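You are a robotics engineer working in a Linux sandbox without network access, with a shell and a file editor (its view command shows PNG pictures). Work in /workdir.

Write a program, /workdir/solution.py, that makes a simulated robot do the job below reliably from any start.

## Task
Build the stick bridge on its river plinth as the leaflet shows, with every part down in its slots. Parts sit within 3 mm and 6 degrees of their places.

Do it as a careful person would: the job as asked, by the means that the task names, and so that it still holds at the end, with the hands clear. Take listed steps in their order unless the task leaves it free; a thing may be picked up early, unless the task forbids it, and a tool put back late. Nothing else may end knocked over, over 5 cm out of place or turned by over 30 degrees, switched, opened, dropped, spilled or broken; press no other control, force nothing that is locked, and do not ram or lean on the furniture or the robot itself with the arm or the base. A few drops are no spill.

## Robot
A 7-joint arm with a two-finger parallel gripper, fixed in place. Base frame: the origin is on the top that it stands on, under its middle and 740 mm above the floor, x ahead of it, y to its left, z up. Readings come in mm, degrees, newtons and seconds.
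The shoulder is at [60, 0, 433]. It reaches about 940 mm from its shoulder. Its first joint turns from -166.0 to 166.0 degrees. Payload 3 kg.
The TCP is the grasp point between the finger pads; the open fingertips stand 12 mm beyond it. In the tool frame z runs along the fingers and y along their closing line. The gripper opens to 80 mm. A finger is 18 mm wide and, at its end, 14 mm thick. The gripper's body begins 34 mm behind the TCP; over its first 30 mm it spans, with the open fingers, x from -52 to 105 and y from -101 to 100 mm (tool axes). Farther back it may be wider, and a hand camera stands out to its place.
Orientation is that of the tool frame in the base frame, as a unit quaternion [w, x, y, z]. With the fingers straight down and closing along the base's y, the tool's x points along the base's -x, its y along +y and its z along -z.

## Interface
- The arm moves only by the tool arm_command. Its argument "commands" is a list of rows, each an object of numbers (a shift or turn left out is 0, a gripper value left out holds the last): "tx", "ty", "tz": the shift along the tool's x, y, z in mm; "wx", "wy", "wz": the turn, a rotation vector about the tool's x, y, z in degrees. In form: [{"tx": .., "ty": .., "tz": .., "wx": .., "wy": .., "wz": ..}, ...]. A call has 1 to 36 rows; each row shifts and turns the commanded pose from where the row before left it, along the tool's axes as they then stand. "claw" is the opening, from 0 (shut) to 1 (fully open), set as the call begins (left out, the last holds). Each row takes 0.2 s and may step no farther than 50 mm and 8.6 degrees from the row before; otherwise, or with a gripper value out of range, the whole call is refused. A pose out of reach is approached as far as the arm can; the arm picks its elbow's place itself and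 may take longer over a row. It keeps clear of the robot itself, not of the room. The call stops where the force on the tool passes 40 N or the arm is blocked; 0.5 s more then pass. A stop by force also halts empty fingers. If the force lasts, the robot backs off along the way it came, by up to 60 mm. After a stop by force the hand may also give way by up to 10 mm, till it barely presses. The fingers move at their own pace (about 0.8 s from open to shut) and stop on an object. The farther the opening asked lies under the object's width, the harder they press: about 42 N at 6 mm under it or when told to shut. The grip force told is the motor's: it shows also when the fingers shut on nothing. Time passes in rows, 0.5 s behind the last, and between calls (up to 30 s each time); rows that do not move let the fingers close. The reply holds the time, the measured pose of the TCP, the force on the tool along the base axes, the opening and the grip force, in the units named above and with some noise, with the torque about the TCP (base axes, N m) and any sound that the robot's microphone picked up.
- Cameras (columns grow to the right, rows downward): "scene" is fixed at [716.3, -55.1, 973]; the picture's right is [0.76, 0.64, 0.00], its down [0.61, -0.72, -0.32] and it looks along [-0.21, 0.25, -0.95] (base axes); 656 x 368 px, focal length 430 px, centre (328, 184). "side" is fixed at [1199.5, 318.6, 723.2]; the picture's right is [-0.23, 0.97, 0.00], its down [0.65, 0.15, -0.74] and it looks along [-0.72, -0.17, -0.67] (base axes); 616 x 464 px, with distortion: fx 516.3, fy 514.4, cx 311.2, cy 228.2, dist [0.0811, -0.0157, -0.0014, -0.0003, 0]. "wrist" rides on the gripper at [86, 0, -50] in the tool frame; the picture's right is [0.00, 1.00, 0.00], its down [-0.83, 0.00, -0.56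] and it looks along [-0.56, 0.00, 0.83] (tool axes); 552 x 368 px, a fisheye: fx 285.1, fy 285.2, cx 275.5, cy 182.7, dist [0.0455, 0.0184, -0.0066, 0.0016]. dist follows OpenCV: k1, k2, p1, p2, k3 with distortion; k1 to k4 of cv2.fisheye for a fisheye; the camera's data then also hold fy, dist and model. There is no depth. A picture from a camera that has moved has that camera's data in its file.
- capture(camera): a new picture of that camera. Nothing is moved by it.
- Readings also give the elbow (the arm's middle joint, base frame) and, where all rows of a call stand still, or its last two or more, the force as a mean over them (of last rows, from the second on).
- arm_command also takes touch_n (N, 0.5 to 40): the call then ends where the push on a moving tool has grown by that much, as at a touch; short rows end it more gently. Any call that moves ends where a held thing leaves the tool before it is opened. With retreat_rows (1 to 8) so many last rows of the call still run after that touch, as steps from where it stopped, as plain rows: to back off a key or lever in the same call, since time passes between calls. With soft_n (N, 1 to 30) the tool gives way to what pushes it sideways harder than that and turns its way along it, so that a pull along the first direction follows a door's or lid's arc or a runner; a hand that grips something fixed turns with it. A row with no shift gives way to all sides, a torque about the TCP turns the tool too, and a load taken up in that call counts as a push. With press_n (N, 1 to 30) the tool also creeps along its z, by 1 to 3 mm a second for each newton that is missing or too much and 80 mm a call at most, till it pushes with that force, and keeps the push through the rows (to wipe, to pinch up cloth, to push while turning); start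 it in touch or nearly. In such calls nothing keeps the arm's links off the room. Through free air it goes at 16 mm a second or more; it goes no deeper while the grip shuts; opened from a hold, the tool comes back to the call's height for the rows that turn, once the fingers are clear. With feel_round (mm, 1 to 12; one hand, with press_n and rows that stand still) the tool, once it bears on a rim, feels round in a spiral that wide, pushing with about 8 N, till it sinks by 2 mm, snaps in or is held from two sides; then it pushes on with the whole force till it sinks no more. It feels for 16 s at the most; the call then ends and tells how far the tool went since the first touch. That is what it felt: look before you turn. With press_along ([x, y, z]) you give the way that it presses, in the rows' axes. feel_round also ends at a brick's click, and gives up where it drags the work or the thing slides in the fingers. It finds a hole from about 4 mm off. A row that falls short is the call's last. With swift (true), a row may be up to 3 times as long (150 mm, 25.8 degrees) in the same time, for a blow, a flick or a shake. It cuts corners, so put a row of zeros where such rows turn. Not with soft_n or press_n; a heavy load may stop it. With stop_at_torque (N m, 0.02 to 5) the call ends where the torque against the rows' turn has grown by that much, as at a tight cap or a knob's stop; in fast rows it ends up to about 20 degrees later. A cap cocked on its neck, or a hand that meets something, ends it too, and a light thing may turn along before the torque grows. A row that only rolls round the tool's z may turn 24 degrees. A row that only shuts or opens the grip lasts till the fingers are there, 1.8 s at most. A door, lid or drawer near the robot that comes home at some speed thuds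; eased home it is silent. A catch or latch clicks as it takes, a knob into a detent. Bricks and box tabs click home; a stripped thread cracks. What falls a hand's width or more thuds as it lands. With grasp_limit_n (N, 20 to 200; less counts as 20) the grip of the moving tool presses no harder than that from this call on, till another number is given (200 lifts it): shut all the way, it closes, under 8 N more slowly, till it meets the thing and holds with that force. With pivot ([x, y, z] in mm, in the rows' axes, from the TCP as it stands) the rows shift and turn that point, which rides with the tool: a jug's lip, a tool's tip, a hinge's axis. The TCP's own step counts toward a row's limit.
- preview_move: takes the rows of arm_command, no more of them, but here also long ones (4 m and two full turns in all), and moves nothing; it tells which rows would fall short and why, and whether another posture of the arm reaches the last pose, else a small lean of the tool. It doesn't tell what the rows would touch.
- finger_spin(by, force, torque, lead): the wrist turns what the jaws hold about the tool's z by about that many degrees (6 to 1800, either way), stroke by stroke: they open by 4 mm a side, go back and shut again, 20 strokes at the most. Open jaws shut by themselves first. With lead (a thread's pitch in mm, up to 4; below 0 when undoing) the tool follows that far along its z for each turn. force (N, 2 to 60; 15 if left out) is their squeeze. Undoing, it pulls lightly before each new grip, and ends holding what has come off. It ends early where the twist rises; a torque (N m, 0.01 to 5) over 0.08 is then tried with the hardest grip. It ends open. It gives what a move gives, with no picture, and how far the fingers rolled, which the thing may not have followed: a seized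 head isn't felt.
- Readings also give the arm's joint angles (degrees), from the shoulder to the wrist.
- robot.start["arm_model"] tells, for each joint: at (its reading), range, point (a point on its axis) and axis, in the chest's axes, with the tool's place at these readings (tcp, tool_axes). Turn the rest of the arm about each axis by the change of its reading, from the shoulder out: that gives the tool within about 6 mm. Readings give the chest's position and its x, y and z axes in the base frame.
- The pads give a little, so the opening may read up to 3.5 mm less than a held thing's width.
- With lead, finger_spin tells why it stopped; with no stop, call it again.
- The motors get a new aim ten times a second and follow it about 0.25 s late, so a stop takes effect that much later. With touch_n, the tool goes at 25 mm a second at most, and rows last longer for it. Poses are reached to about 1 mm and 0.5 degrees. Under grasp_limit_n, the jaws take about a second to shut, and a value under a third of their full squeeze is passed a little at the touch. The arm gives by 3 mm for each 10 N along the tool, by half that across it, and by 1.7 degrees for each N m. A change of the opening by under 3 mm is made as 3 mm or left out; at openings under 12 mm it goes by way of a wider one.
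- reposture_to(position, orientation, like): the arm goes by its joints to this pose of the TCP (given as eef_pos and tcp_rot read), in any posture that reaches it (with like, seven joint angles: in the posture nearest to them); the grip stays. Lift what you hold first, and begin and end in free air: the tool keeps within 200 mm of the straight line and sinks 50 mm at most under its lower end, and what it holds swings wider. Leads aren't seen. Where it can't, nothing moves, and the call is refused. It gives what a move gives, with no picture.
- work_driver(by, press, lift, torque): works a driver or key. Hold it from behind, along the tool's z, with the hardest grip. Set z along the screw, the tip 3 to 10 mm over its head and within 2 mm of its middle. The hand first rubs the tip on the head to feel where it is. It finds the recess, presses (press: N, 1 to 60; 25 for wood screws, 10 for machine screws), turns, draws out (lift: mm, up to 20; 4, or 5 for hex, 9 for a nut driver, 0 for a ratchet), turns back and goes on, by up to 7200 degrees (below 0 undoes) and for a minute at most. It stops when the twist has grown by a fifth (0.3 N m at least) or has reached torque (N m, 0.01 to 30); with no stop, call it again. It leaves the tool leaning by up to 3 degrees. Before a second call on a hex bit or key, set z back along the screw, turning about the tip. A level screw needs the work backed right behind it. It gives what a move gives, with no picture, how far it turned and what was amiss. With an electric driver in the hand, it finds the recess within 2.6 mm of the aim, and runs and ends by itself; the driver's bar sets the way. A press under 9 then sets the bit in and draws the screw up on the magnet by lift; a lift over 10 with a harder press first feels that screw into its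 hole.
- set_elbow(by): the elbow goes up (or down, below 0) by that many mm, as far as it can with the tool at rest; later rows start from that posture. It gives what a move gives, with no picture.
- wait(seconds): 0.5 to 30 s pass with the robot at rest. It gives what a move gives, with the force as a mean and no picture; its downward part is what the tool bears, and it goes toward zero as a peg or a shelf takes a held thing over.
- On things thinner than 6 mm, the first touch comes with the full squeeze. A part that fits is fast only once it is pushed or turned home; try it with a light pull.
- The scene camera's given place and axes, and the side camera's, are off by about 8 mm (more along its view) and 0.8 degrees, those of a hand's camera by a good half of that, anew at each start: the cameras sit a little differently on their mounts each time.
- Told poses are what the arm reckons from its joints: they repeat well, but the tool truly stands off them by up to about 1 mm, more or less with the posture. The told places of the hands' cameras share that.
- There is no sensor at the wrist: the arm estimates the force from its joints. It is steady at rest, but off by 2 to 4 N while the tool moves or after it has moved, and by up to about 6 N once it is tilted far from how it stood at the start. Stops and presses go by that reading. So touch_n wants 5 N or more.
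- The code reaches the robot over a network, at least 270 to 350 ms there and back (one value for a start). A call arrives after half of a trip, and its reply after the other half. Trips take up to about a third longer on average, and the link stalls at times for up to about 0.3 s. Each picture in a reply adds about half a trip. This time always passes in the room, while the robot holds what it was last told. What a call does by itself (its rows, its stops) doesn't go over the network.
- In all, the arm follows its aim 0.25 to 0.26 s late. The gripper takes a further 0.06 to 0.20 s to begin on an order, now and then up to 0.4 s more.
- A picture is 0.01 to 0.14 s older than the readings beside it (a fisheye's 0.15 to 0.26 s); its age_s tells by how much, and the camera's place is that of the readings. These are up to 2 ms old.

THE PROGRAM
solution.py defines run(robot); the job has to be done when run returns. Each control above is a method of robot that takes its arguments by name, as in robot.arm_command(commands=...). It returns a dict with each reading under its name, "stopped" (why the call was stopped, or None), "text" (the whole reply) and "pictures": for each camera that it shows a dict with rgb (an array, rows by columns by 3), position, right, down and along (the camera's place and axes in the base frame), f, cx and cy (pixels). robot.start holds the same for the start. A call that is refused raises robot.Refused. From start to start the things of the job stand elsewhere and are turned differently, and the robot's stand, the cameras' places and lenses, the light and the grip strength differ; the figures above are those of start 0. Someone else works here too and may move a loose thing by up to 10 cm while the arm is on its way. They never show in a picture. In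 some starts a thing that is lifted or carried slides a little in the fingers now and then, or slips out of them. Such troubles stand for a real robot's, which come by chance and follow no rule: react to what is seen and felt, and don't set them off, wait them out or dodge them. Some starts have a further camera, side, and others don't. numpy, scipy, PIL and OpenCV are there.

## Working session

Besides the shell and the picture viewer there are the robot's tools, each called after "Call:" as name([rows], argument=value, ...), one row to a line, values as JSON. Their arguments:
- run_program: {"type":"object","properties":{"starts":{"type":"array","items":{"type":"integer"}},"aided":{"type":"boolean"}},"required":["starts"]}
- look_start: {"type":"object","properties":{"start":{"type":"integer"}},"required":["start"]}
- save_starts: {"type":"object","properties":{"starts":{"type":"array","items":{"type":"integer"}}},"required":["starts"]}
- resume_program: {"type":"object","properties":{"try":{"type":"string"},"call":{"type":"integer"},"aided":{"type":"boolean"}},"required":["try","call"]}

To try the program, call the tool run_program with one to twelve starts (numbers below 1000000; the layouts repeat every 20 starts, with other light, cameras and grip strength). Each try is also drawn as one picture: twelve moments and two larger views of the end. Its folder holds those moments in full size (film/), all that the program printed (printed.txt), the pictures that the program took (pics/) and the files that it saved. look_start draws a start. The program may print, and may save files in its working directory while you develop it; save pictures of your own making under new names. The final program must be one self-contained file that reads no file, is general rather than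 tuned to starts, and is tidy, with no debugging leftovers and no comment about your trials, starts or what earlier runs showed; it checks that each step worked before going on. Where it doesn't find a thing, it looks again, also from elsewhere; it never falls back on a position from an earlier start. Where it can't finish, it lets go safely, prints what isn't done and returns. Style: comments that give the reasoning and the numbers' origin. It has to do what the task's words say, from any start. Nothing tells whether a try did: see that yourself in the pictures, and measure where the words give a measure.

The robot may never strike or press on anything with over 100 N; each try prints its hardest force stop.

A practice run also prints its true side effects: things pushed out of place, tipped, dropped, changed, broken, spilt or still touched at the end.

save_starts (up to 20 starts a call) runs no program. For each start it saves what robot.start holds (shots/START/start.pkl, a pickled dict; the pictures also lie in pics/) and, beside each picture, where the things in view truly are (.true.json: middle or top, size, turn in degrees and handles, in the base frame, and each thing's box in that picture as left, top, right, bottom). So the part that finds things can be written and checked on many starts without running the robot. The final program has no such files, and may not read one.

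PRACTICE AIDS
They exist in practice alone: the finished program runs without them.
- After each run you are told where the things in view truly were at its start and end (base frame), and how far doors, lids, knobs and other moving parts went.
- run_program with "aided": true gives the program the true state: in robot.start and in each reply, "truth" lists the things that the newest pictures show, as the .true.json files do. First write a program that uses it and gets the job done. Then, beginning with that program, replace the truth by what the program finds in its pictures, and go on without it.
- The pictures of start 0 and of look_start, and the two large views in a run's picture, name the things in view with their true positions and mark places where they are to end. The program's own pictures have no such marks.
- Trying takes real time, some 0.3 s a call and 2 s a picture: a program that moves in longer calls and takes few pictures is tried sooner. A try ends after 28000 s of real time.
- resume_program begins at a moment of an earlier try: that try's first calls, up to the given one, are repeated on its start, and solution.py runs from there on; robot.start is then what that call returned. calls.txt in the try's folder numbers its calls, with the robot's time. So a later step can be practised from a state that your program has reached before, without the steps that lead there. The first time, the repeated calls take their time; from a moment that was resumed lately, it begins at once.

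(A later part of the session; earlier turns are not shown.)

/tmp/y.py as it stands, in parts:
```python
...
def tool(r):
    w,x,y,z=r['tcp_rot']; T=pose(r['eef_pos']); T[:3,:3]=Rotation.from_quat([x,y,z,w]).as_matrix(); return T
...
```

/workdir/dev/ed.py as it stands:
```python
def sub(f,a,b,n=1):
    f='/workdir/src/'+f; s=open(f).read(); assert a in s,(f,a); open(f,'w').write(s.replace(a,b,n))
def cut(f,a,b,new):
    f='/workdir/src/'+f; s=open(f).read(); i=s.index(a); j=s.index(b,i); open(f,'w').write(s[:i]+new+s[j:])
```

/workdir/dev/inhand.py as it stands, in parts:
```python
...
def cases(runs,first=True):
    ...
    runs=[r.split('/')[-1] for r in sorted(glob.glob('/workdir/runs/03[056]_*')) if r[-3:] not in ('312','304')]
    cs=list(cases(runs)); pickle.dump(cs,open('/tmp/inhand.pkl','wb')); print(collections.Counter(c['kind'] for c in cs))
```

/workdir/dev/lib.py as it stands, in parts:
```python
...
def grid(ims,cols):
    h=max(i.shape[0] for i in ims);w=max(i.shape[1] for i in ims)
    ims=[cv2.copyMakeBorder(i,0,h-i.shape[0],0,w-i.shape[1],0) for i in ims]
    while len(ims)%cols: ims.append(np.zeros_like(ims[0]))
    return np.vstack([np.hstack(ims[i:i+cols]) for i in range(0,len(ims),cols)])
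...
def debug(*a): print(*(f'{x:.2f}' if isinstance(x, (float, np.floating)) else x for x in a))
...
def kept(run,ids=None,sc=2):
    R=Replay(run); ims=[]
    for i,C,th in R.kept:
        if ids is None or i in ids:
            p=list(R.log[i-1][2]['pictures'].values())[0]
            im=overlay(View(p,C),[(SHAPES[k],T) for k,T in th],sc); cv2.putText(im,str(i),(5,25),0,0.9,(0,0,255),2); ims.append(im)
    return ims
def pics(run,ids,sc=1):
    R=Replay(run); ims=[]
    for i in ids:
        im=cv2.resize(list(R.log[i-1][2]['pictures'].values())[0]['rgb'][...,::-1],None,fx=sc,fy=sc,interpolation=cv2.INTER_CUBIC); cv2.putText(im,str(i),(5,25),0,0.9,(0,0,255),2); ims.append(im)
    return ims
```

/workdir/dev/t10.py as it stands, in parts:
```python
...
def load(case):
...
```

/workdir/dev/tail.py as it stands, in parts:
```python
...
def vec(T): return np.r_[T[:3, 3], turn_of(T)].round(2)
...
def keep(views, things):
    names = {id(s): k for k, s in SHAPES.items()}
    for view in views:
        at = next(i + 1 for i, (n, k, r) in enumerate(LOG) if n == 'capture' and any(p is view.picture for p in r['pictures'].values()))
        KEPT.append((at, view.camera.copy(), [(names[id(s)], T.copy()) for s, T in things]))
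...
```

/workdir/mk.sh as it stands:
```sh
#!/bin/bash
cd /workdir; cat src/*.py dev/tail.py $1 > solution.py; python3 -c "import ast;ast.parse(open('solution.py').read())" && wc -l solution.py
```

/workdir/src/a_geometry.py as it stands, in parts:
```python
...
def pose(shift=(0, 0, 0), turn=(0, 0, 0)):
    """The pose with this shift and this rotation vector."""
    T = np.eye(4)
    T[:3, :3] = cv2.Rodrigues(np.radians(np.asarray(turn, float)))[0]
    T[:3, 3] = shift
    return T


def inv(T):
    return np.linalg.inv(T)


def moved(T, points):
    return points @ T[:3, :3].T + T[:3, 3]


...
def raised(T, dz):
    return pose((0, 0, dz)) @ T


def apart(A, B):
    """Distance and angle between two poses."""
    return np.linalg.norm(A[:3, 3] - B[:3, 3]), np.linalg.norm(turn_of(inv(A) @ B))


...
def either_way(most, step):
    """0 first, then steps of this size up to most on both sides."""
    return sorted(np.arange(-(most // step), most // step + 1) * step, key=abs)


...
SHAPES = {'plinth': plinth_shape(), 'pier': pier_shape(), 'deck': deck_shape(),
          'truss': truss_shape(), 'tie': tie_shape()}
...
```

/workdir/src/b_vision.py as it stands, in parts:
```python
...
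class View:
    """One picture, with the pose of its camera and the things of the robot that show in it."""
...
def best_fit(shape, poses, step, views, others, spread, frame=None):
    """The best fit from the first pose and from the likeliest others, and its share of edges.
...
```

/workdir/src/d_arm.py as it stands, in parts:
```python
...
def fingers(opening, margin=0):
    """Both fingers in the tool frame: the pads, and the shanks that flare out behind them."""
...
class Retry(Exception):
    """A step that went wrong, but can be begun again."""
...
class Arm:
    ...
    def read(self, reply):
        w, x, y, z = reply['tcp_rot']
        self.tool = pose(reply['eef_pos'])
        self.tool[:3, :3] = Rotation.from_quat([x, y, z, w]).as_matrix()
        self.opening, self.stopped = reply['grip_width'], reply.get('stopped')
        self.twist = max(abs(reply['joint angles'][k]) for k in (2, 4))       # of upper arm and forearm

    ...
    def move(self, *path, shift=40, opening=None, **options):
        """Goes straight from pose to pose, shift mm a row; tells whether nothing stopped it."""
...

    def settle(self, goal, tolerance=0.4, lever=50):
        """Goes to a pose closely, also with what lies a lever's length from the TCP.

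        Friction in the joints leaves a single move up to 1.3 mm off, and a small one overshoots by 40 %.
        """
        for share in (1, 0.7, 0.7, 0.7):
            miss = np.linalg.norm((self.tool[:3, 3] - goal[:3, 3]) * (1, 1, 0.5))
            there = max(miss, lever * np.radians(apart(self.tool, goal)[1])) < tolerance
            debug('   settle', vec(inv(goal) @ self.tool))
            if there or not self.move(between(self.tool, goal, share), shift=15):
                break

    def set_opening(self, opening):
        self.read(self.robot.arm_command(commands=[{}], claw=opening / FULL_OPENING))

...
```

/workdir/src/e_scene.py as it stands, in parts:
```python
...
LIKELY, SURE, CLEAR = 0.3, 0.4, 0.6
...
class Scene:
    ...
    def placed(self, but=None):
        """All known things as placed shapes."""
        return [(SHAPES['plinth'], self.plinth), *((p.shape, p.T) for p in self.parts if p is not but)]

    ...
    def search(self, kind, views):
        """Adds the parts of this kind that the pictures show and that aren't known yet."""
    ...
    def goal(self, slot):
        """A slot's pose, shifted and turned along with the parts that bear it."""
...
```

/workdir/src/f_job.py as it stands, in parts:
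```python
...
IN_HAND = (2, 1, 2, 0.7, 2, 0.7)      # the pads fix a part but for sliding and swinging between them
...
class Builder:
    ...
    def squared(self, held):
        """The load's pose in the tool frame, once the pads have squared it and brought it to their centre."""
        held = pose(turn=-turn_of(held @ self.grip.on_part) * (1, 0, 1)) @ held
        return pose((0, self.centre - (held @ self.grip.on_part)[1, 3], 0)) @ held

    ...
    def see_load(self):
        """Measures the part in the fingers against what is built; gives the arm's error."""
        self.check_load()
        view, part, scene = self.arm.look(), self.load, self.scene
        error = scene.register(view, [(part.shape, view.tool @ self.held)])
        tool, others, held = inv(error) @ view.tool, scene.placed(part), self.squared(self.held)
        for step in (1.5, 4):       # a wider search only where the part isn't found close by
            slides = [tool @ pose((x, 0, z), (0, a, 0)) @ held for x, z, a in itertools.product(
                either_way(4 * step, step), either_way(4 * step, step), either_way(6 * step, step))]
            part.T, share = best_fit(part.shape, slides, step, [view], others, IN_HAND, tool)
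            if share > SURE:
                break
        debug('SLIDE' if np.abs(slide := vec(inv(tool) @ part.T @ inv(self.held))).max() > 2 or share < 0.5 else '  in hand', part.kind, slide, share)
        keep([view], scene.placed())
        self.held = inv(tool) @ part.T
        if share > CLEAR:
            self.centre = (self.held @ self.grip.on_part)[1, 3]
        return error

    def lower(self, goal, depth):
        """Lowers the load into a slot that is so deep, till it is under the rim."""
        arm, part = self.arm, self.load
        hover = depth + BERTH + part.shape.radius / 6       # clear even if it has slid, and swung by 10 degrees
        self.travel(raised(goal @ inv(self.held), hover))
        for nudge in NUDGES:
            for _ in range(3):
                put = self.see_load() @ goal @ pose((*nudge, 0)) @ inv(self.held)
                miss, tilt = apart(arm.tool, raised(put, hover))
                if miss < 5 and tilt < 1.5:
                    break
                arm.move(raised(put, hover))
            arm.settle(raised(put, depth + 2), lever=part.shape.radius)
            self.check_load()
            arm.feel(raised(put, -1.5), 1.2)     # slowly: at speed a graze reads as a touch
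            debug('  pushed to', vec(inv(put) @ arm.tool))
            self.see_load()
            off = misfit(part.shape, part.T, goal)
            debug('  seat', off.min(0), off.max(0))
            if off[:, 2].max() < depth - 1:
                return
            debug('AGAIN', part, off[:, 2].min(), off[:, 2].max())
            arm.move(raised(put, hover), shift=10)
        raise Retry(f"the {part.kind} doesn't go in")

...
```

Call:
run_program(starts=[404,411,412,406])

```text
start 404: the program ran to its end; ended at 506 s after 277 calls; force stops 0; side effects: none; picture: runs/039_start404/film.png
truly, at the start (base frame, mm): bridge pier middle [489.0, 77.0, 39.0], turned 135.0 degrees; bridge pier middle [573.0, 162.0, 39.0], turned 135.0 degrees; bridge pier middle [658.0, 247.0, 39.0], turned 135.0 degrees; road deck middle [718.0, 325.0, 31.0], turned 135.0 degrees; road deck middle [617.0, 427.0, 31.0], turned 135.0 degrees; side truss middle [358.0, 74.0, 57.0], turned 135.0 degrees; side truss middle [312.0, 28.0, 57.0], turned 135.0 degrees; cross tie middle [766.0, 383.0, 26.0], turned 45.0 degrees; cross tie middle [674.0, 474.0, 26.0], turned 45.0 degrees; cross tie middle [755.0, 464.0, 26.0], turned 45.0 degrees
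truly, at the end (base frame, mm): bridge pier middle [401.0, 173.0, 43.0], turned -135.0 degrees; bridge pier middle [482.0, 254.0, 43.0], turned -135.0 degrees; bridge pier middle [563.0, 335.0, 43.0], turned -135.0 degrees; road deck middle [523.0, 294.0, 57.0], turned 45.0 degrees; road deck middle [442.0, 214.0, 57.0], turned 45.0 degrees; side truss middle [459.0, 278.0, 83.0], turned 45.0 degrees; side truss middle [505.0, 230.0, 83.0], turned -135.0 degrees; cross tie middle [442.0, 214.0, 114.0], turned 45.0 degrees; cross tie middle [482.0, 254.0, 114.0], turned 45.0 degrees; cross tie middle [523.0, 295.0, 114.0], turned 44.0 degrees; river plinth middle [482.0, 254.0, 25.0], turned 45.0 degrees; red craft board middle [513.0, 222.0, 18.0], turned 45.0 degrees; stick bridge leaflet middle [295.0, 403.0, 133.0], turned 40.0 degrees
The bridge is built: all parts are down in their slots.
calls 277 pictures 62 previews 16 t [505.7] cpu 42

start 411: the program ran to its end; ended at 523 s after 274 calls; force stops 0; side effects: none; picture: runs/039_start411/film.png
truly, at the start (base frame, mm): bridge pier middle [441.0, 300.0, 39.0], turned 180.0 degrees; bridge pier middle [441.0, 420.0, 39.0], turned 180.0 degrees; bridge pier middle [441.0, 540.0, 39.0], turned 180.0 degrees; road deck middle [428.0, 638.0, 31.0], turned 180.0 degrees; road deck middle [284.0, 638.0, 31.0], turned 180.0 degrees; side truss middle [351.0, 205.0, 57.0], turned 180.0 degrees; side truss middle [351.0, 140.0, 57.0], turned 180.0 degrees; cross tie middle [421.0, 712.0, 26.0], turned 90.0 degrees; cross tie middle [291.0, 712.0, 26.0], turned 90.0 degrees; cross tie middle [356.0, 762.0, 26.0], turned 90.0 degrees
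truly, at the end (base frame, mm): bridge pier middle [312.0, 307.0, 43.0], turned -90.0 degrees; bridge pier middle [312.0, 421.0, 43.0], turned -90.0 degrees; bridge pier middle [312.0, 535.0, 43.0], turned -90.0 degrees; road deck middle [312.0, 478.0, 57.0], turned 90.0 degrees; road deck middle [312.0, 364.0, 57.0], turned 90.0 degrees; side truss middle [279.0, 421.0, 83.0], turned -90.0 degrees; side truss middle [345.0, 421.0, 83.0], turned -90.0 degrees; cross tie middle [312.0, 364.0, 114.0], turned 90.0 degrees; cross tie middle [312.0, 421.0, 114.0], turned 90.0 degrees; cross tie middle [312.0, 478.0, 114.0], turned 90.0 degrees; river plinth middle [312.0, 420.0, 25.0], turned 90.0 degrees; red craft board middle [356.0, 420.0, 18.0], turned 90.0 degrees; stick bridge leaflet middle [33.0, 508.0, 133.0], turned 91.0 degrees
The bridge is built: all parts are down in their slots.
calls 274 pictures 61 previews 16 t [522.8] cpu 42

start 412: the program ran to its end; ended at 839 s after 427 calls; force stops 0; side effects: none; picture: runs/039_start412/film.png
truly, at the start (base frame, mm): bridge pier middle [441.0, 300.0, 39.0], turned 180.0 degrees; bridge pier middle [441.0, 420.0, 39.0], turned 180.0 degrees; bridge pier middle [441.0, 540.0, 39.0], turned 180.0 degrees; road deck middle [428.0, 638.0, 31.0], turned 180.0 degrees; road deck middle [284.0, 638.0, 31.0], turned 180.0 degrees; side truss middle [351.0, 205.0, 57.0], turned 180.0 degrees; side truss middle [351.0, 140.0, 57.0], turned 180.0 degrees; cross tie middle [421.0, 712.0, 26.0], turned 90.0 degrees; cross tie middle [291.0, 712.0, 26.0], turned 90.0 degrees; cross tie middle [356.0, 762.0, 26.0], turned 90.0 degrees; stick bridge leaflet middle [15.0, 483.0, 133.0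], turned 102.0 degrees; river plinth middle [311.0, 420.0, 25.0], turned 90.0 degrees; red craft board middle [356.0, 420.0, 18.0], turned 90.0 degrees
truly, at the end (base frame, mm): bridge pier middle [312.0, 306.0, 43.0], turned -90.0 degrees; bridge pier middle [311.0, 535.0, 43.0], turned -90.0 degrees; bridge pier middle [311.0, 420.0, 43.0], turned -90.0 degrees; road deck middle [311.0, 478.0, 57.0], turned 90.0 degrees; road deck middle [312.0, 363.0, 57.0], turned 90.0 degrees; side truss middle [278.0, 420.0, 83.0], turned -90.0 degrees; side truss middle [344.0, 420.0, 83.0], turned -90.0 degrees; cross tie middle [311.0, 363.0, 114.0], turned 90.0 degrees; cross tie middle [312.0, 420.0, 114.0], turned 90.0 degrees; cross tie middle [311.0, 477.0, 114.0], turned 90.0 degrees; river plinth middle [311.0, 420.0, 25.0], turned 90.0 degrees; red craft board middle [356.0, 420.0, 18.0], turned 90.0 degrees; stick bridge leaflet middle [15.0, 483.0, 133.0], turned 102.0 degrees
Once more: the pier at (399, 295, 99) slipped out of the fingers
Once more: the pier at (441, 419, 88) slipped out of the fingers
Once more: moved: pier at (441, 540, 18)
Once more: the pier at (403, 478, 70) slipped out of the fingers
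[206] RELAY [-34.     9.12  46.4  100.84 100.84 -41.77] [  -5.93 -166.58    3.52   18.12   10.39   59.38]
The bridge is built: all parts are down in their slots.
calls 427 pictures 99 previews 54 t [838.5] cpu 105

start 406: the program ran to its end; ended at 487 s after 265 calls; force stops 0; side effects: none; picture: runs/039_start406/film.png
truly, at the start (base frame, mm): bridge pier middle [400.0, -241.0, 39.0], turned 90.0 degrees; bridge pier middle [520.0, -241.0, 39.0], turned 90.0 degrees; bridge pier middle [640.0, -241.0, 39.0], turned 90.0 degrees; road deck middle [738.0, -228.0, 31.0], turned 90.0 degrees; road deck middle [738.0, -84.0, 31.0], turned 90.0 degrees; side truss middle [305.0, -151.0, 57.0], turned 90.0 degrees; side truss middle [240.0, -151.0, 57.0], turned 90.0 degrees; cross tie middle [812.0, -221.0, 26.0], turned 0.0 degrees; cross tie middle [812.0, -91.0, 26.0], turned 0.0 degrees; cross tie middle [862.0, -156.0, 26.0], turned 0.0 degrees; red craft board middle [520.0, -156.0, 18.0], turned 0.0 degrees; river plinth middle [520.0, -111.0, 25.0], turned 0.0 degrees
truly, at the end (base frame, mm): bridge pier middle [406.0, -111.0, 43.0], turned 180.0 degrees; bridge pier middle [520.0, -112.0, 43.0], turned 180.0 degrees; bridge pier middle [634.0, -112.0, 43.0], turned 180.0 degrees; road deck middle [578.0, -112.0, 57.0], turned 0.0 degrees; road deck middle [463.0, -112.0, 57.0], turned 0.0 degrees; side truss middle [521.0, -79.0, 83.0], turned 0.0 degrees; side truss middle [521.0, -145.0, 83.0], turned 180.0 degrees; cross tie middle [464.0, -111.0, 114.0], turned -1.0 degrees; cross tie middle [521.0, -112.0, 114.0], turned 0.0 degrees; cross tie middle [578.0, -112.0, 114.0], turned 0.0 degrees; river plinth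 middle [520.0, -111.0, 25.0], turned 0.0 degrees; red craft board middle [520.0, -156.0, 18.0], turned 0.0 degrees; stick bridge leaflet middle [562.0, 194.0, 133.0], turned 7.0 degrees
The bridge is built: all parts are down in their slots.
calls 265 pictures 61 previews 16 t [486.5] cpu 42
```

```bash
cd /workdir; for r in runs/039*; do echo $r; awk '/TAKE truss/{f=1} /TAKE tie/{f=0} f' $r/debug.txt | grep -vE "close look|level|gripped" | cut -c1-110 | tr -s ' ' | awk '/in hand|SLIDE/{g=1} /TAKE/{g=0} g' | head -24; done
```

```text
runs/039_start404
[152] in hand truss [ 0.06 -0. 0.05 0.13 0.51 -0.27] 0.64
[152] settle [ -0.49 -0.37 -32.34 0.14 0.41 0.02]
[153] settle [ 0.12 0.39 0.06 -0.21 0.3 0.01]
[154] settle [ 0.26 0.53 -0.04 0.18 -0.04 0.01]
[155] settle [-0.09 -0.1 0.26 0.18 -0.04 0.01]
[157] ! arm_command stopped in row 12: the force on the tool changed by as much [-1.8, -0.2, 2.4]
[158] pushed to [ 0.05 -0.53 -0.24 -0.18 -0.06 -0.1 ]
[159] registered [ 0.1 0.61 0.09 0.02 -0.02 -0.19] 0.69
[159] in hand truss [ 0.08 -0.01 -0.56 -0.16 0.03 0.05] 0.67
[159] seat [-0.34 -1.04 0.38] [ 0.09 -0.48 0.8 ]
[164] registered [-0.04 0.11 -0.19 -0.01 0.02 -0.16] 0.66
[164] registered [-0.12 0.22 -0.11 -0.01 0. -0.12] 0.71
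[164] placed truss at (0, 33, 34) of the plinth [-0.13 -0.48 0.31 -0.19 -0.08 -0.08] 0.50 0.61
[176] in hand truss [-0.01 -0.11 -0.11 -0.13 1.55 -0.15] 0.63
[178] registered [-0. -0.18 0.36 0.02 0.02 -0.01] 0.62
[178] in hand truss [ 0.05 0. -0.2 0.02 -0.17 -0.03] 0.63
[178] settle [ 10.68 0.33 -30.17 -0.06 -0.25 -0.36]
[179] settle [ 0.11 -0.25 -0.6 -0.02 0.1 0.18]
[180] settle [ 0.04 -0.25 -0.41 0.03 0.26 0.29]
[181] settle [-0.07 -0.46 0.61 -0.11 -0.1 -0.31]
[183] ! arm_command stopped in row 12: the force on the tool changed by as much [0.6, -0.1, 1.8]
[184] pushed to [-0.14 -0.32 0.37 -0.19 0.28 -0. ]
[185] registered [-0.16 0.41 0.18 0.03 0.07 -0.02] 0.62
[185] in hand truss [ 0.13 0.1 -0.1 -0.08 1.28 -0.11] 0.63
runs/039_start406
[148] in hand truss [ 0.39 -0.05 -0.25 -0.27 0.79 0.16] 0.63
[148] settle [ -0.81 -0.61 -33.71 -0.61 0.95 0.1 ]
[149] settle [ 0.38 0.15 0.27 -0.27 -0.05 0.18]
[150] settle [ 0.57 -0.25 0.07 0.19 -0.05 0.17]
[151] settle [ 0.37 0.05 -0.03 0.19 -0.05 0.17]
[153] pushed to [-0.04 -0.65 -0.72 -0.27 0.41 -0.17]
[154] registered [-0.01 -0.17 0.2 0.01 -0.02 -0.19] 0.70
[154] in hand truss [-0.06 0.03 -0.41 0.18 -0.38 0.2 ] 0.67
[154] seat [ 0.28 -0.5 0.19] [ 0.38 -0.25 0.53]
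[159] registered [-0.44 -0.13 -0.1 -0.01 0.03 -0.29] 0.71
[159] registered [-0.66 0.39 -0.09 -0.02 0.08 -0.09] 0.72
[159] placed truss at (0, 33, 34) of the plinth [ 0.24 -0.38 0.38 0.17 0.11 0.06] 0.64 0.57
[172] in hand truss [-0.37 -0.05 0.42 -0.43 -0. 0.36] 0.60
[172] settle [ 11.05 -0.33 -30.16 -0.34 0.02 -0.44]
[173] settle [ 0.2 -0.06 0.16 -0.21 -0.28 0.19]
[174] settle [-0.14 0.44 -0.07 0.17 -0.06 0.03]
[175] settle [ 0.11 0.34 0.12 0.17 -0.06 0.03]
[177] pushed to [-1.06 -0.15 0.13 -0.17 0.19 -0.03]
[178] registered [ 0.49 -0.17 0.35 0.02 0.04 -0.21] 0.63
[178] in hand truss [ 0.02 -0.04 -0.02 0.11 -0.03 0.12] 0.62
[178] seat [ 0.61 -0.54 -0.93] [ 0.77 -0.23 -0.38]
[183] registered [ 0.38 -0.3 0.15 0. -0. -0.23] 0.64
[183] registered [ 0.7 0.35 0.07 0.01 0.03 -0.19] 0.65
[183] placed truss at (0, -33, 34) of the plinth [-0.33 0.19 0.31 -0.16 -0.13 0.05] 0.61 0.52
runs/039_start411
[152] in hand truss [-0.64 0.01 -0.26 -0.17 -0.88 -0.18] 0.70
[152] settle [ -0.08 0.59 -32.09 0.21 -0.93 -0.37]
[153] settle [ 0.46 -0.42 -0.78 -0.01 0.16 0.08]
[154] settle [ 0.57 -0.32 -0.98 -0.01 0.16 0.08]
[155] settle [-0.25 -0.22 0.41 -0.01 0.16 0.08]
[157] pushed to [-0.34 -0.22 -0.49 -0.33 -0.97 -0.41]
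[158] registered [-0.03 0.22 -0.5 0.03 -0.01 0.13] 0.72
[158] in hand truss [ 0.5 -0.04 0.22 0.32 1.1 0.05] 0.65
[158] seat [-0.28 -0.43 0.08] [ 0.48 -0.23 0.7 ]
[163] registered [-0.06 -0.22 -0.48 -0. -0.02 0.12] 0.72
[163] registered [-0.29 -0.05 -0.25 -0. 0.03 0.29] 0.73
[163] placed truss at (0, 33, 34) of the plinth [-0.01 -0.24 0.43 -0.06 -0.05 0.13] 0.54 0.65
[175] in hand truss [-0.43 0.1 -0.35 -0.19 -0.6 -0.24] 0.70
[175] settle [ -0.18 0.05 -32.93 -0.18 -0.53 -0.06]
[176] settle [ 0.03 0.16 -0.63 -0.03 0.17 0.03]
[177] settle [ 0.03 0.16 -0.43 -0.03 0.17 0.03]
[178] settle [-0.17 0.17 0.97 -0.03 0.17 0.03]
[180] pushed to [-0.37 -0.64 -0.33 -0.11 -0.4 -0.13]
[181] registered [ 0.48 0.22 -0.23 0.03 -0.02 -0.06] 0.68
[181] in hand truss [-0.13 -0.07 0.14 0.13 -0.16 0.03] 0.66
[181] seat [-0.08 0.08 -1.27] [0.7 0.8 1.18]
[186] registered [ 0.57 -0.19 -0.43 -0.01 0.01 -0.02] 0.63
[186] registered [ 1.2 0.3 -0.11 -0.01 0.07 0.15] 0.65
[186] placed truss at (0, -33, 34) of the plinth [ 0.37 0.16 0.25 0.07 -0.04 0.07] 0.35 0.66
runs/039_start412
[309] in hand truss [-0.29 0.05 -0.15 -0.21 -0.93 0.07] 0.67
[309] settle [ 0.35 0.13 -32.45 -0.04 -0.81 0.2 ]
[310] settle [-0.89 0.37 0.63 0.17 -0.07 -0.3 ]
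[311] settle [-0.69 0.07 0.44 0.08 -0.15 0.19]
[312] settle [ 0.84 -0.53 -0.63 0.16 -0.07 0.11]
[314] pushed to [-0.28 0.07 0.14 -0.16 -0.07 -0.06]
[315] registered [ 0.31 0.5 -0.6 -0.01 0.01 -0.13] 0.68
[315] in hand truss [ 0.45 0.07 0.27 0.37 0.04 -0.09] 0.66
[315] seat [-0.44 -1.02 0.32] [ 0.44 -0.97 0.48]
[320] registered [ 0.05 -0.74 -0.01 0.02 0.03 -0.06] 0.75
[320] registered [ 0.37 -0.26 -0.38 0.05 -0.04 0.06] 0.74
[320] placed truss at (0, 33, 34) of the plinth [ 0.24 0.17 0.32 0.12 -0.09 0.06] 0.53 0.66
[332] in hand truss [-0.24 0. -0.24 0.16 -0.72 0.04] 0.68
[332] settle [ 0.03 -0.17 -32.51 0.42 -0.71 -0.09]
[333] settle [-0.28 -0.17 -0.61 0.19 -0.23 -0.13]
[334] settle [ 0.32 0.13 -0.51 -0.14 0.09 -0.05]
[335] settle [ 0.42 0.13 -0.4 -0.22 0.18 -0.06]
[337] ! arm_command stopped in row 12: the force on the tool changed by as much [0.7, -1.5, 3.3]
[338] pushed to [-0.68 0.22 -0.42 0.11 0.01 -0.13]
[339] registered [-0.49 -0.17 -0.22 0.05 -0.01 0.08] 0.66
[339] in hand truss [ 0.1 -0.03 0.17 0.05 -0.6 -0.02] 0.66
[339] seat [ 0.12 0.68 -1.17] [0.54 1.3 0.94]
[344] registered [-0.13 -0.61 -0.76 0.04 0.03 0.03] 0.60
[344] registered [-0.27 -0.22 -0.25 0.12 -0.08 0.24] 0.66
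```

```bash
cd /workdir/dev && python3 - <<'E'
from lib import *
import re
ims=[]
for run in ('039_start404','039_start411','039_start406'):
    i=int(re.search(r'\[(\d+)\] (?:SLIDE|  in hand) truss',open(f'/workdir/runs/{run}/debug.txt').read()).group(1))
    ims.append(pics(run,[i],2)[0][:,400:720]); ims.append(kept(run,[i],2)[0][:,400:720])
cv2.imwrite('/tmp/a.png',grid(ims,6))
E
```

```text
(no output)
```

View /tmp/a.png

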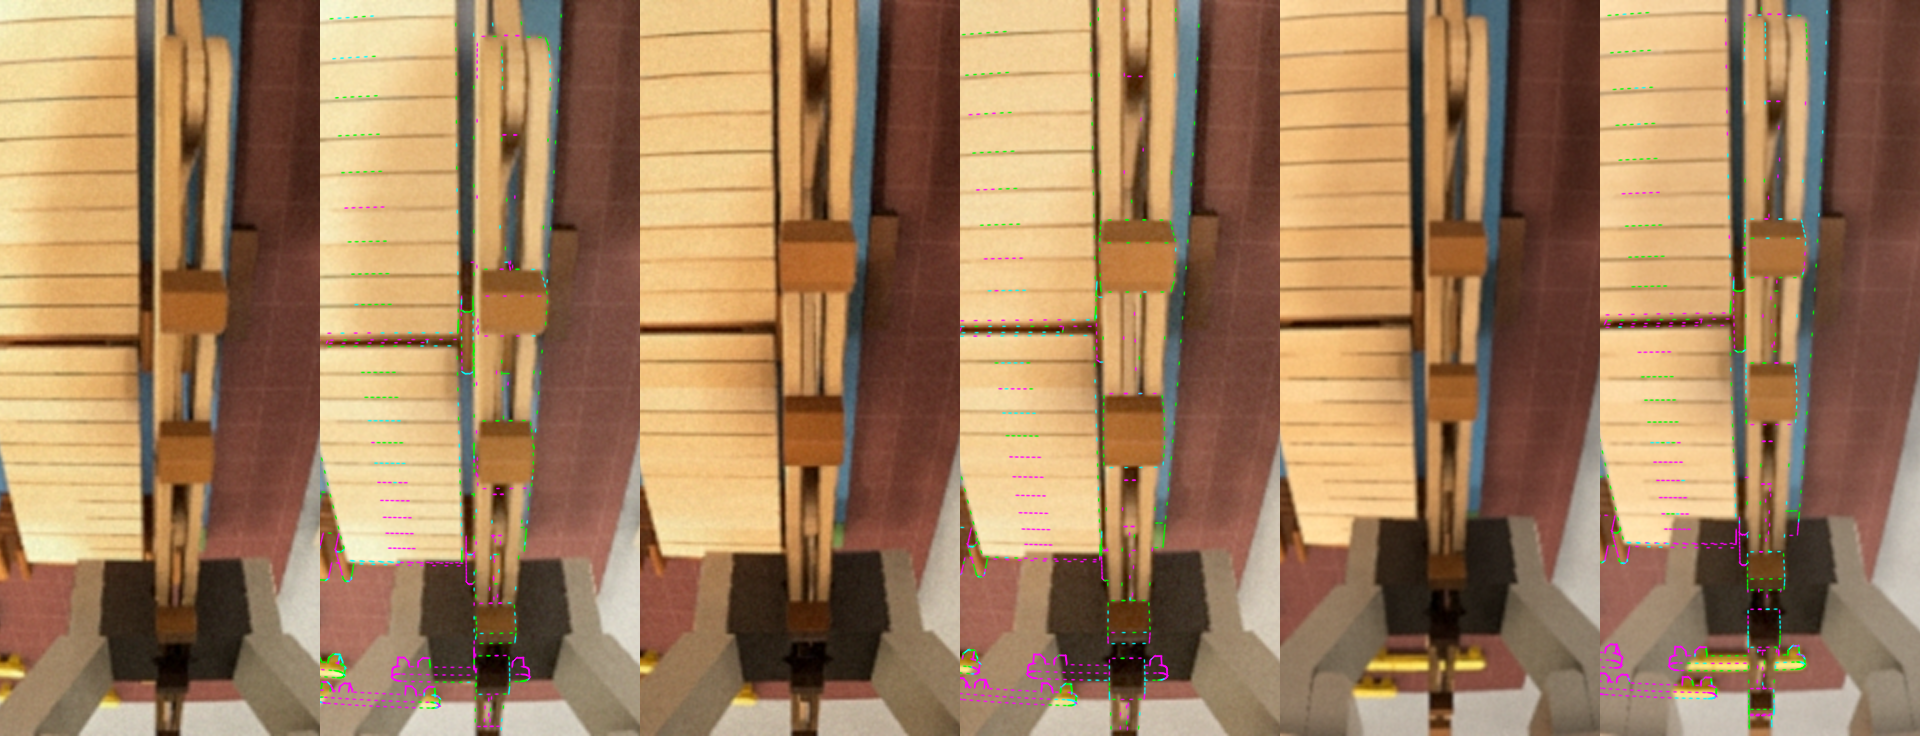

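```bash
cd /workdir/dev && python3 - <<'E'
from ed import *
cut('d_arm.py',"    def settle(","    def set_opening",'''    def settle(self, goal, tolerance=0.4, lever=50):
        """Goes to a pose closely, also a lever's length from the TCP: a single move is up to 1.3 mm off."""
        for _ in range(4):
            miss = np.linalg.norm((self.tool[:3, 3] - goal[:3, 3]) * (1, 1, 0.5))
            there = max(miss, lever * np.radians(apart(self.tool, goal)[1])) < tolerance
            if there or not self.move(goal, shift=15):
                break

''')
sub('f_job.py',"lever=part.shape.radius)","lever=0.7 * part.shape.radius)")
from inhand import *
cs=[c for c in pickle.load(open('/tmp/inhand.pkl','rb')) if c['kind']!='truss'][::2]+[c for c in cases([r.split('/')[-1] for r in sorted(glob.glob('/workdir/runs/039_*'))],False) if c['kind']=='truss']
pickle.dump(cs,open('/tmp/inhand2.pkl','wb'))
E
cat > t19.py <<'E'
from lib import *
from t18 import squared
def grid_poses(tool,held,xs,zs,As):
    sh=np.array([pose((x,0,z)) for x,z in itertools.product(xs,zs)]); sw=np.array([pose(turn=(0,a,0))@held for a in As])
    return (tool@sh[:,None]@sw).reshape(-1,4,4)
def near(shape,held,tool,view,others): return best_fit(shape,grid_poses(tool,held,either_way(6,1.5),either_way(6,1.5),either_way(9,1.5)),1.5,[view],others,IN_HAND,tool)
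def sunk(shape,held,tool,view,others,step=1):
    poses=[raised(tool@held,-d) for d in np.arange(0,15,0.25)]
    return best_fit(shape,poses,0.5,[view],others,IN_HAND,tool)
def sunk2(shape,held,tool,view,others):
    poses=[raised(T,-d) for T in grid_poses(tool,held,either_way(2,1),[0],either_way(3,1.5)) for d in np.r_[np.arange(0,15,0.5),-0.5,-1,-1.5,-2]]
    return best_fit(shape,poses,1,[view],others,IN_HAND,tool)
def wide(shape,held,tool,view,others): return best_fit(shape,grid_poses(tool,held,either_way(13.5,1.5),either_way(13.5,1.5),either_way(19,1)),1.5,[view],others,IN_HAND,tool)
V=dict(near=near,sunk=sunk,sunk2=sunk2,wide=wide)
rng=np.random.default_rng(1); stat=collections.Counter()
cs=pickle.load(open('/tmp/inhand2.pkl','rb'))
for c in cs:
    kind=c['kind']
    if (kind=='truss')!=(sys.argv[1]=='truss'): continue
    shape=SHAPES[kind]; tool=c['tool']; view=View(c['pic'],c['C'],tool,[(fingers(round(c['op']),1),tool)])
    others=[(SHAPES[k],T) for k,T in c['others']]; true=c['true']
    for drop in (0,4.5,8,11) if kind=='truss' else (rng.uniform(3,11),):
        held=inv(tool)@raised(true,drop)
        held=pose((rng.normal(0,.5),0,0),(0,rng.normal(0,1),0))@held
        held=squared(c['on_part'],held,(inv(tool)@true@c['on_part'])[1,3])
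        res={k:f(shape,held,tool,view,others) for k,f in V.items()}
        res['n+s']=max(res['near'],res['sunk'],key=lambda r:r[1])
        d={k:np.abs(moved(true-r[0],shape.corners)).max() for k,r in res.items()}
        key=(kind,drop if kind=='truss' else 0); stat[key]+=1
        for k in d: stat[key,k]+=d[k]>3.5
        if d['n+s']>3.5 or d['sunk2']>3.5: print(c['name'],kind,round(drop),c['share'],' '.join(f'{k} {res[k][1]:.2f}/{d[k]:.1f}' for k in res))
for key in [k for k in stat if isinstance(k[0],str)]: print(key,stat[key],{k:int(stat[key,k]) for k in res})
E
(python3 t19.py truss > /tmp/a.txt &  python3 t19.py other > /tmp/b.txt; wait); cut -c1-170 /tmp/a.txt /tmp/b.txt
```

```text
039_404/152 truss 8 0.64 near 0.64/23.1 sunk 0.64/1.4 sunk2 0.62/8.1 wide 0.61/6.3 n+s 0.64/1.4
039_406/148 truss 8 0.63 near 0.67/3.5 sunk 0.67/3.5 sunk2 0.67/3.4 wide 0.53/14.9 n+s 0.67/3.5
039_406/178 truss 8 0.62 near 0.53/9.8 sunk 0.62/0.1 sunk2 0.53/9.8 wide 0.53/9.9 n+s 0.62/0.1
039_406/178 truss 11 0.62 near 0.53/9.8 sunk 0.62/0.1 sunk2 0.54/4.5 wide 0.53/10.0 n+s 0.62/0.1
039_411/152 truss 8 0.7 near 0.57/4.7 sunk 0.69/0.2 sunk2 0.60/6.2 wide 0.59/11.6 n+s 0.69/0.2
039_411/152 truss 11 0.7 near 0.57/18.8 sunk 0.68/0.3 sunk2 0.59/6.5 wide 0.58/9.5 n+s 0.68/0.3
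039_411/158 truss 8 0.65 near 0.49/17.0 sunk 0.65/0.0 sunk2 0.59/4.2 wide 0.54/6.1 n+s 0.65/0.0
039_411/158 truss 11 0.65 near 0.53/15.0 sunk 0.66/0.6 sunk2 0.59/4.2 wide 0.59/4.1 n+s 0.66/0.6
039_411/181 truss 4 0.66 near 0.66/0.1 sunk 0.66/0.0 sunk2 0.55/14.4 wide 0.55/14.4 n+s 0.66/0.0
039_411/181 truss 8 0.66 near 0.67/0.4 sunk 0.67/0.1 sunk2 0.60/5.4 wide 0.54/12.9 n+s 0.67/0.1
039_411/181 truss 11 0.66 near 0.65/8.9 sunk 0.66/0.0 sunk2 0.58/8.7 wide 0.51/6.3 n+s 0.66/0.0
039_412/309 truss 4 0.67 near 0.67/0.5 sunk 0.67/0.4 sunk2 0.59/14.1 wide 0.59/14.1 n+s 0.67/0.4
039_412/315 truss 8 0.66 near 0.65/0.0 sunk 0.66/0.0 sunk2 0.60/8.2 wide 0.60/8.1 n+s 0.66/0.0
039_412/332 truss 4 0.68 near 0.59/7.4 sunk 0.67/0.2 sunk2 0.59/7.2 wide 0.58/7.3 n+s 0.67/0.2
039_412/332 truss 11 0.68 near 0.67/0.4 sunk 0.68/0.0 sunk2 0.59/7.3 wide 0.59/7.3 n+s 0.68/0.0
039_412/339 truss 4 0.66 near 0.60/5.3 sunk 0.66/0.1 sunk2 0.57/4.9 wide 0.53/14.2 n+s 0.66/0.1
039_412/339 truss 8 0.66 near 0.63/9.2 sunk 0.67/0.0 sunk2 0.60/5.2 wide 0.57/5.6 n+s 0.67/0.0
('truss', 0) 17 {'near': 0, 'sunk': 0, 'sunk2': 0, 'wide': 0, 'n+s': 0}
('truss', 4.5) 17 {'near': 5, 'sunk': 0, 'sunk2': 4, 'wide': 13, 'n+s': 0}
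('truss', 8) 17 {'near': 8, 'sunk': 1, 'sunk2': 7, 'wide': 14, 'n+s': 1}
('truss', 11) 17 {'near': 15, 'sunk': 0, 'sunk2': 5, 'wide': 12, 'n+s': 0}
035_275/252 tie 5 0.99 near 0.97/5.1 sunk 0.99/1.9 sunk2 0.97/5.1 wide 0.97/5.1 n+s 0.99/1.9
036_300/250 tie 7 0.98 near 0.99/2.2 sunk 0.99/2.5 sunk2 0.99/4.0 wide 0.99/2.2 n+s 0.99/2.2
036_308/223 tie 7 0.91 near 0.95/0.5 sunk 0.94/1.4 sunk2 0.93/4.5 wide 0.91/2.4 n+s 0.95/0.5
036_311/290 tie 8 0.97 near 0.98/2.1 sunk 0.98/2.1 sunk2 0.97/5.0 wide 0.97/4.4 n+s 0.98/2.1
('pier', 0) 21 {'near': 1, 'sunk': 0, 'sunk2': 0, 'wide': 0, 'n+s': 0}
('deck', 0) 18 {'near': 1, 'sunk': 0, 'sunk2': 0, 'wide': 2, 'n+s': 0}
('tie', 0) 33 {'near': 5, 'sunk': 0, 'sunk2': 4, 'wide': 6, 'n+s': 0}
```

```bash
cd /workdir/dev && cat > t20.py <<'E'
exec(open('t19.py').read().split("V=dict")[0])
def w2(shape,held,tool,view,others): return best_fit(shape,grid_poses(tool,held,either_way(14,2),either_way(14,2),either_way(20,2)),2,[view],others,IN_HAND,tool)
V=dict(sunk=sunk,near=near,w2=w2)
rng=np.random.default_rng(2); stat=collections.Counter()
for c in pickle.load(open('/tmp/inhand2.pkl','rb')):
    kind=c['kind']
    if (kind in('truss','deck'))!=(sys.argv[1]=='truss'): continue
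    shape=SHAPES[kind]; tool=c['tool']; view=View(c['pic'],c['C'],tool,[(fingers(round(c['op']),1),tool)])
    others=[(SHAPES[k],T) for k,T in c['others']]; true=c['true']
    for case in ('none','drop','bump','swing'):
        held=inv(tool)@raised(true,dict(none=0,drop=rng.uniform(3,11),bump=-1,swing=rng.uniform(2,6))[case])
        held=pose((rng.normal(0,.5),0,0),(0,rng.normal(0,1)+rng.choice((-1,1))*dict(bump=3.5,swing=rng.uniform(5,14)).get(case,0),0))@held
        held=squared(c['on_part'],held,(inv(tool)@true@c['on_part'])[1,3])
        res={k:f(shape,held,tool,view,others) for k,f in V.items()}
        out={}
        out['sn']=max(res['sunk'],res['near'],key=lambda r:r[1])
        out['sw']=max(res['sunk'],res['w2'],key=lambda r:r[1])
        for m in (0,0.02): out[m]=res[max(res,key=lambda k:res[k][1]-m*list(res).index(k))]
        stat[kind,case]+=1
        for k,r in out.items(): stat[(kind,case),k]+=np.abs(moved(true-r[0],shape.corners)).max()>3.5
for key in [k for k in stat if isinstance(k[0],str)]: print(key,stat[key],{k:int(stat[key,k]) for k in out})
E
(python3 t20.py truss > /tmp/a.txt &  python3 t20.py other > /tmp/b.txt; wait); cut -c1-170 /tmp/a.txt /tmp/b.txt
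```

```text
('deck', 'none') 18 {'sn': 0, 'sw': 0, 0: 0, 0.02: 0}
('deck', 'drop') 18 {'sn': 0, 'sw': 0, 0: 0, 0.02: 0}
('deck', 'bump') 18 {'sn': 0, 'sw': 0, 0: 0, 0.02: 0}
('deck', 'swing') 18 {'sn': 1, 'sw': 3, 0: 1, 0.02: 1}
('truss', 'none') 17 {'sn': 0, 'sw': 0, 0: 0, 0.02: 0}
('truss', 'drop') 17 {'sn': 1, 'sw': 0, 0: 1, 0.02: 0}
('truss', 'bump') 17 {'sn': 2, 'sw': 2, 0: 1, 0.02: 1}
('truss', 'swing') 17 {'sn': 13, 'sw': 17, 0: 13, 0.02: 13}
('pier', 'none') 21 {'sn': 0, 'sw': 0, 0: 0, 0.02: 0}
('pier', 'drop') 21 {'sn': 0, 'sw': 0, 0: 0, 0.02: 0}
('pier', 'bump') 21 {'sn': 0, 'sw': 0, 0: 0, 0.02: 0}
('pier', 'swing') 21 {'sn': 0, 'sw': 0, 0: 0, 0.02: 0}
('tie', 'none') 33 {'sn': 0, 'sw': 0, 0: 0, 0.02: 0}
('tie', 'drop') 33 {'sn': 2, 'sw': 2, 0: 2, 0.02: 2}
('tie', 'bump') 33 {'sn': 5, 'sw': 6, 0: 5, 0.02: 5}
('tie', 'swing') 33 {'sn': 8, 'sw': 8, 0: 7, 0.02: 11}
```

```bash
cd /workdir/dev && python3 - <<'E'
from ed import *
cut('f_job.py',"        for step in (1.5, 4):","    def lower(",'''        # Its weight may have drawn it down between the pads, and a push may have shifted and turned it.
        sunk = [raised(tool @ held, -drop) for drop in np.arange(0, 15, 0.25)]
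        pushed = [tool @ pose((x, 0, z), (0, a, 0)) @ held for x, z, a in itertools.product(
            either_way(6, 1.5), either_way(6, 1.5), either_way(9, 1.5))]
        part.T, share = max((best_fit(part.shape, poses, step, [view], others, IN_HAND, tool)
                             for poses, step in ((sunk, 0.5), (pushed, 1.5))), key=lambda found: found[1])
        debug('SLIDE' if np.abs(slide := vec(inv(tool) @ part.T @ inv(self.held))).max() > 2 or share < 0.5 else '  in hand', part.kind, slide, share)
        keep([view], scene.placed())
        if share < LIKELY:
            raise Retry(f"the {part.kind} doesn't show where the fingers should hold it")
        self.held = inv(tool) @ part.T
        if share > CLEAR:
            self.centre = (self.held @ self.grip.on_part)[1, 3]
        return error

''')
E
cd .. && ./mk.sh && grep -n "CLEAR" src/*.py
```

```text
1720 solution.py
src/e_scene.py:53:LIKELY, SURE, CLEAR = 0.3, 0.4, 0.6
src/f_job.py:374:        if share > CLEAR:
```

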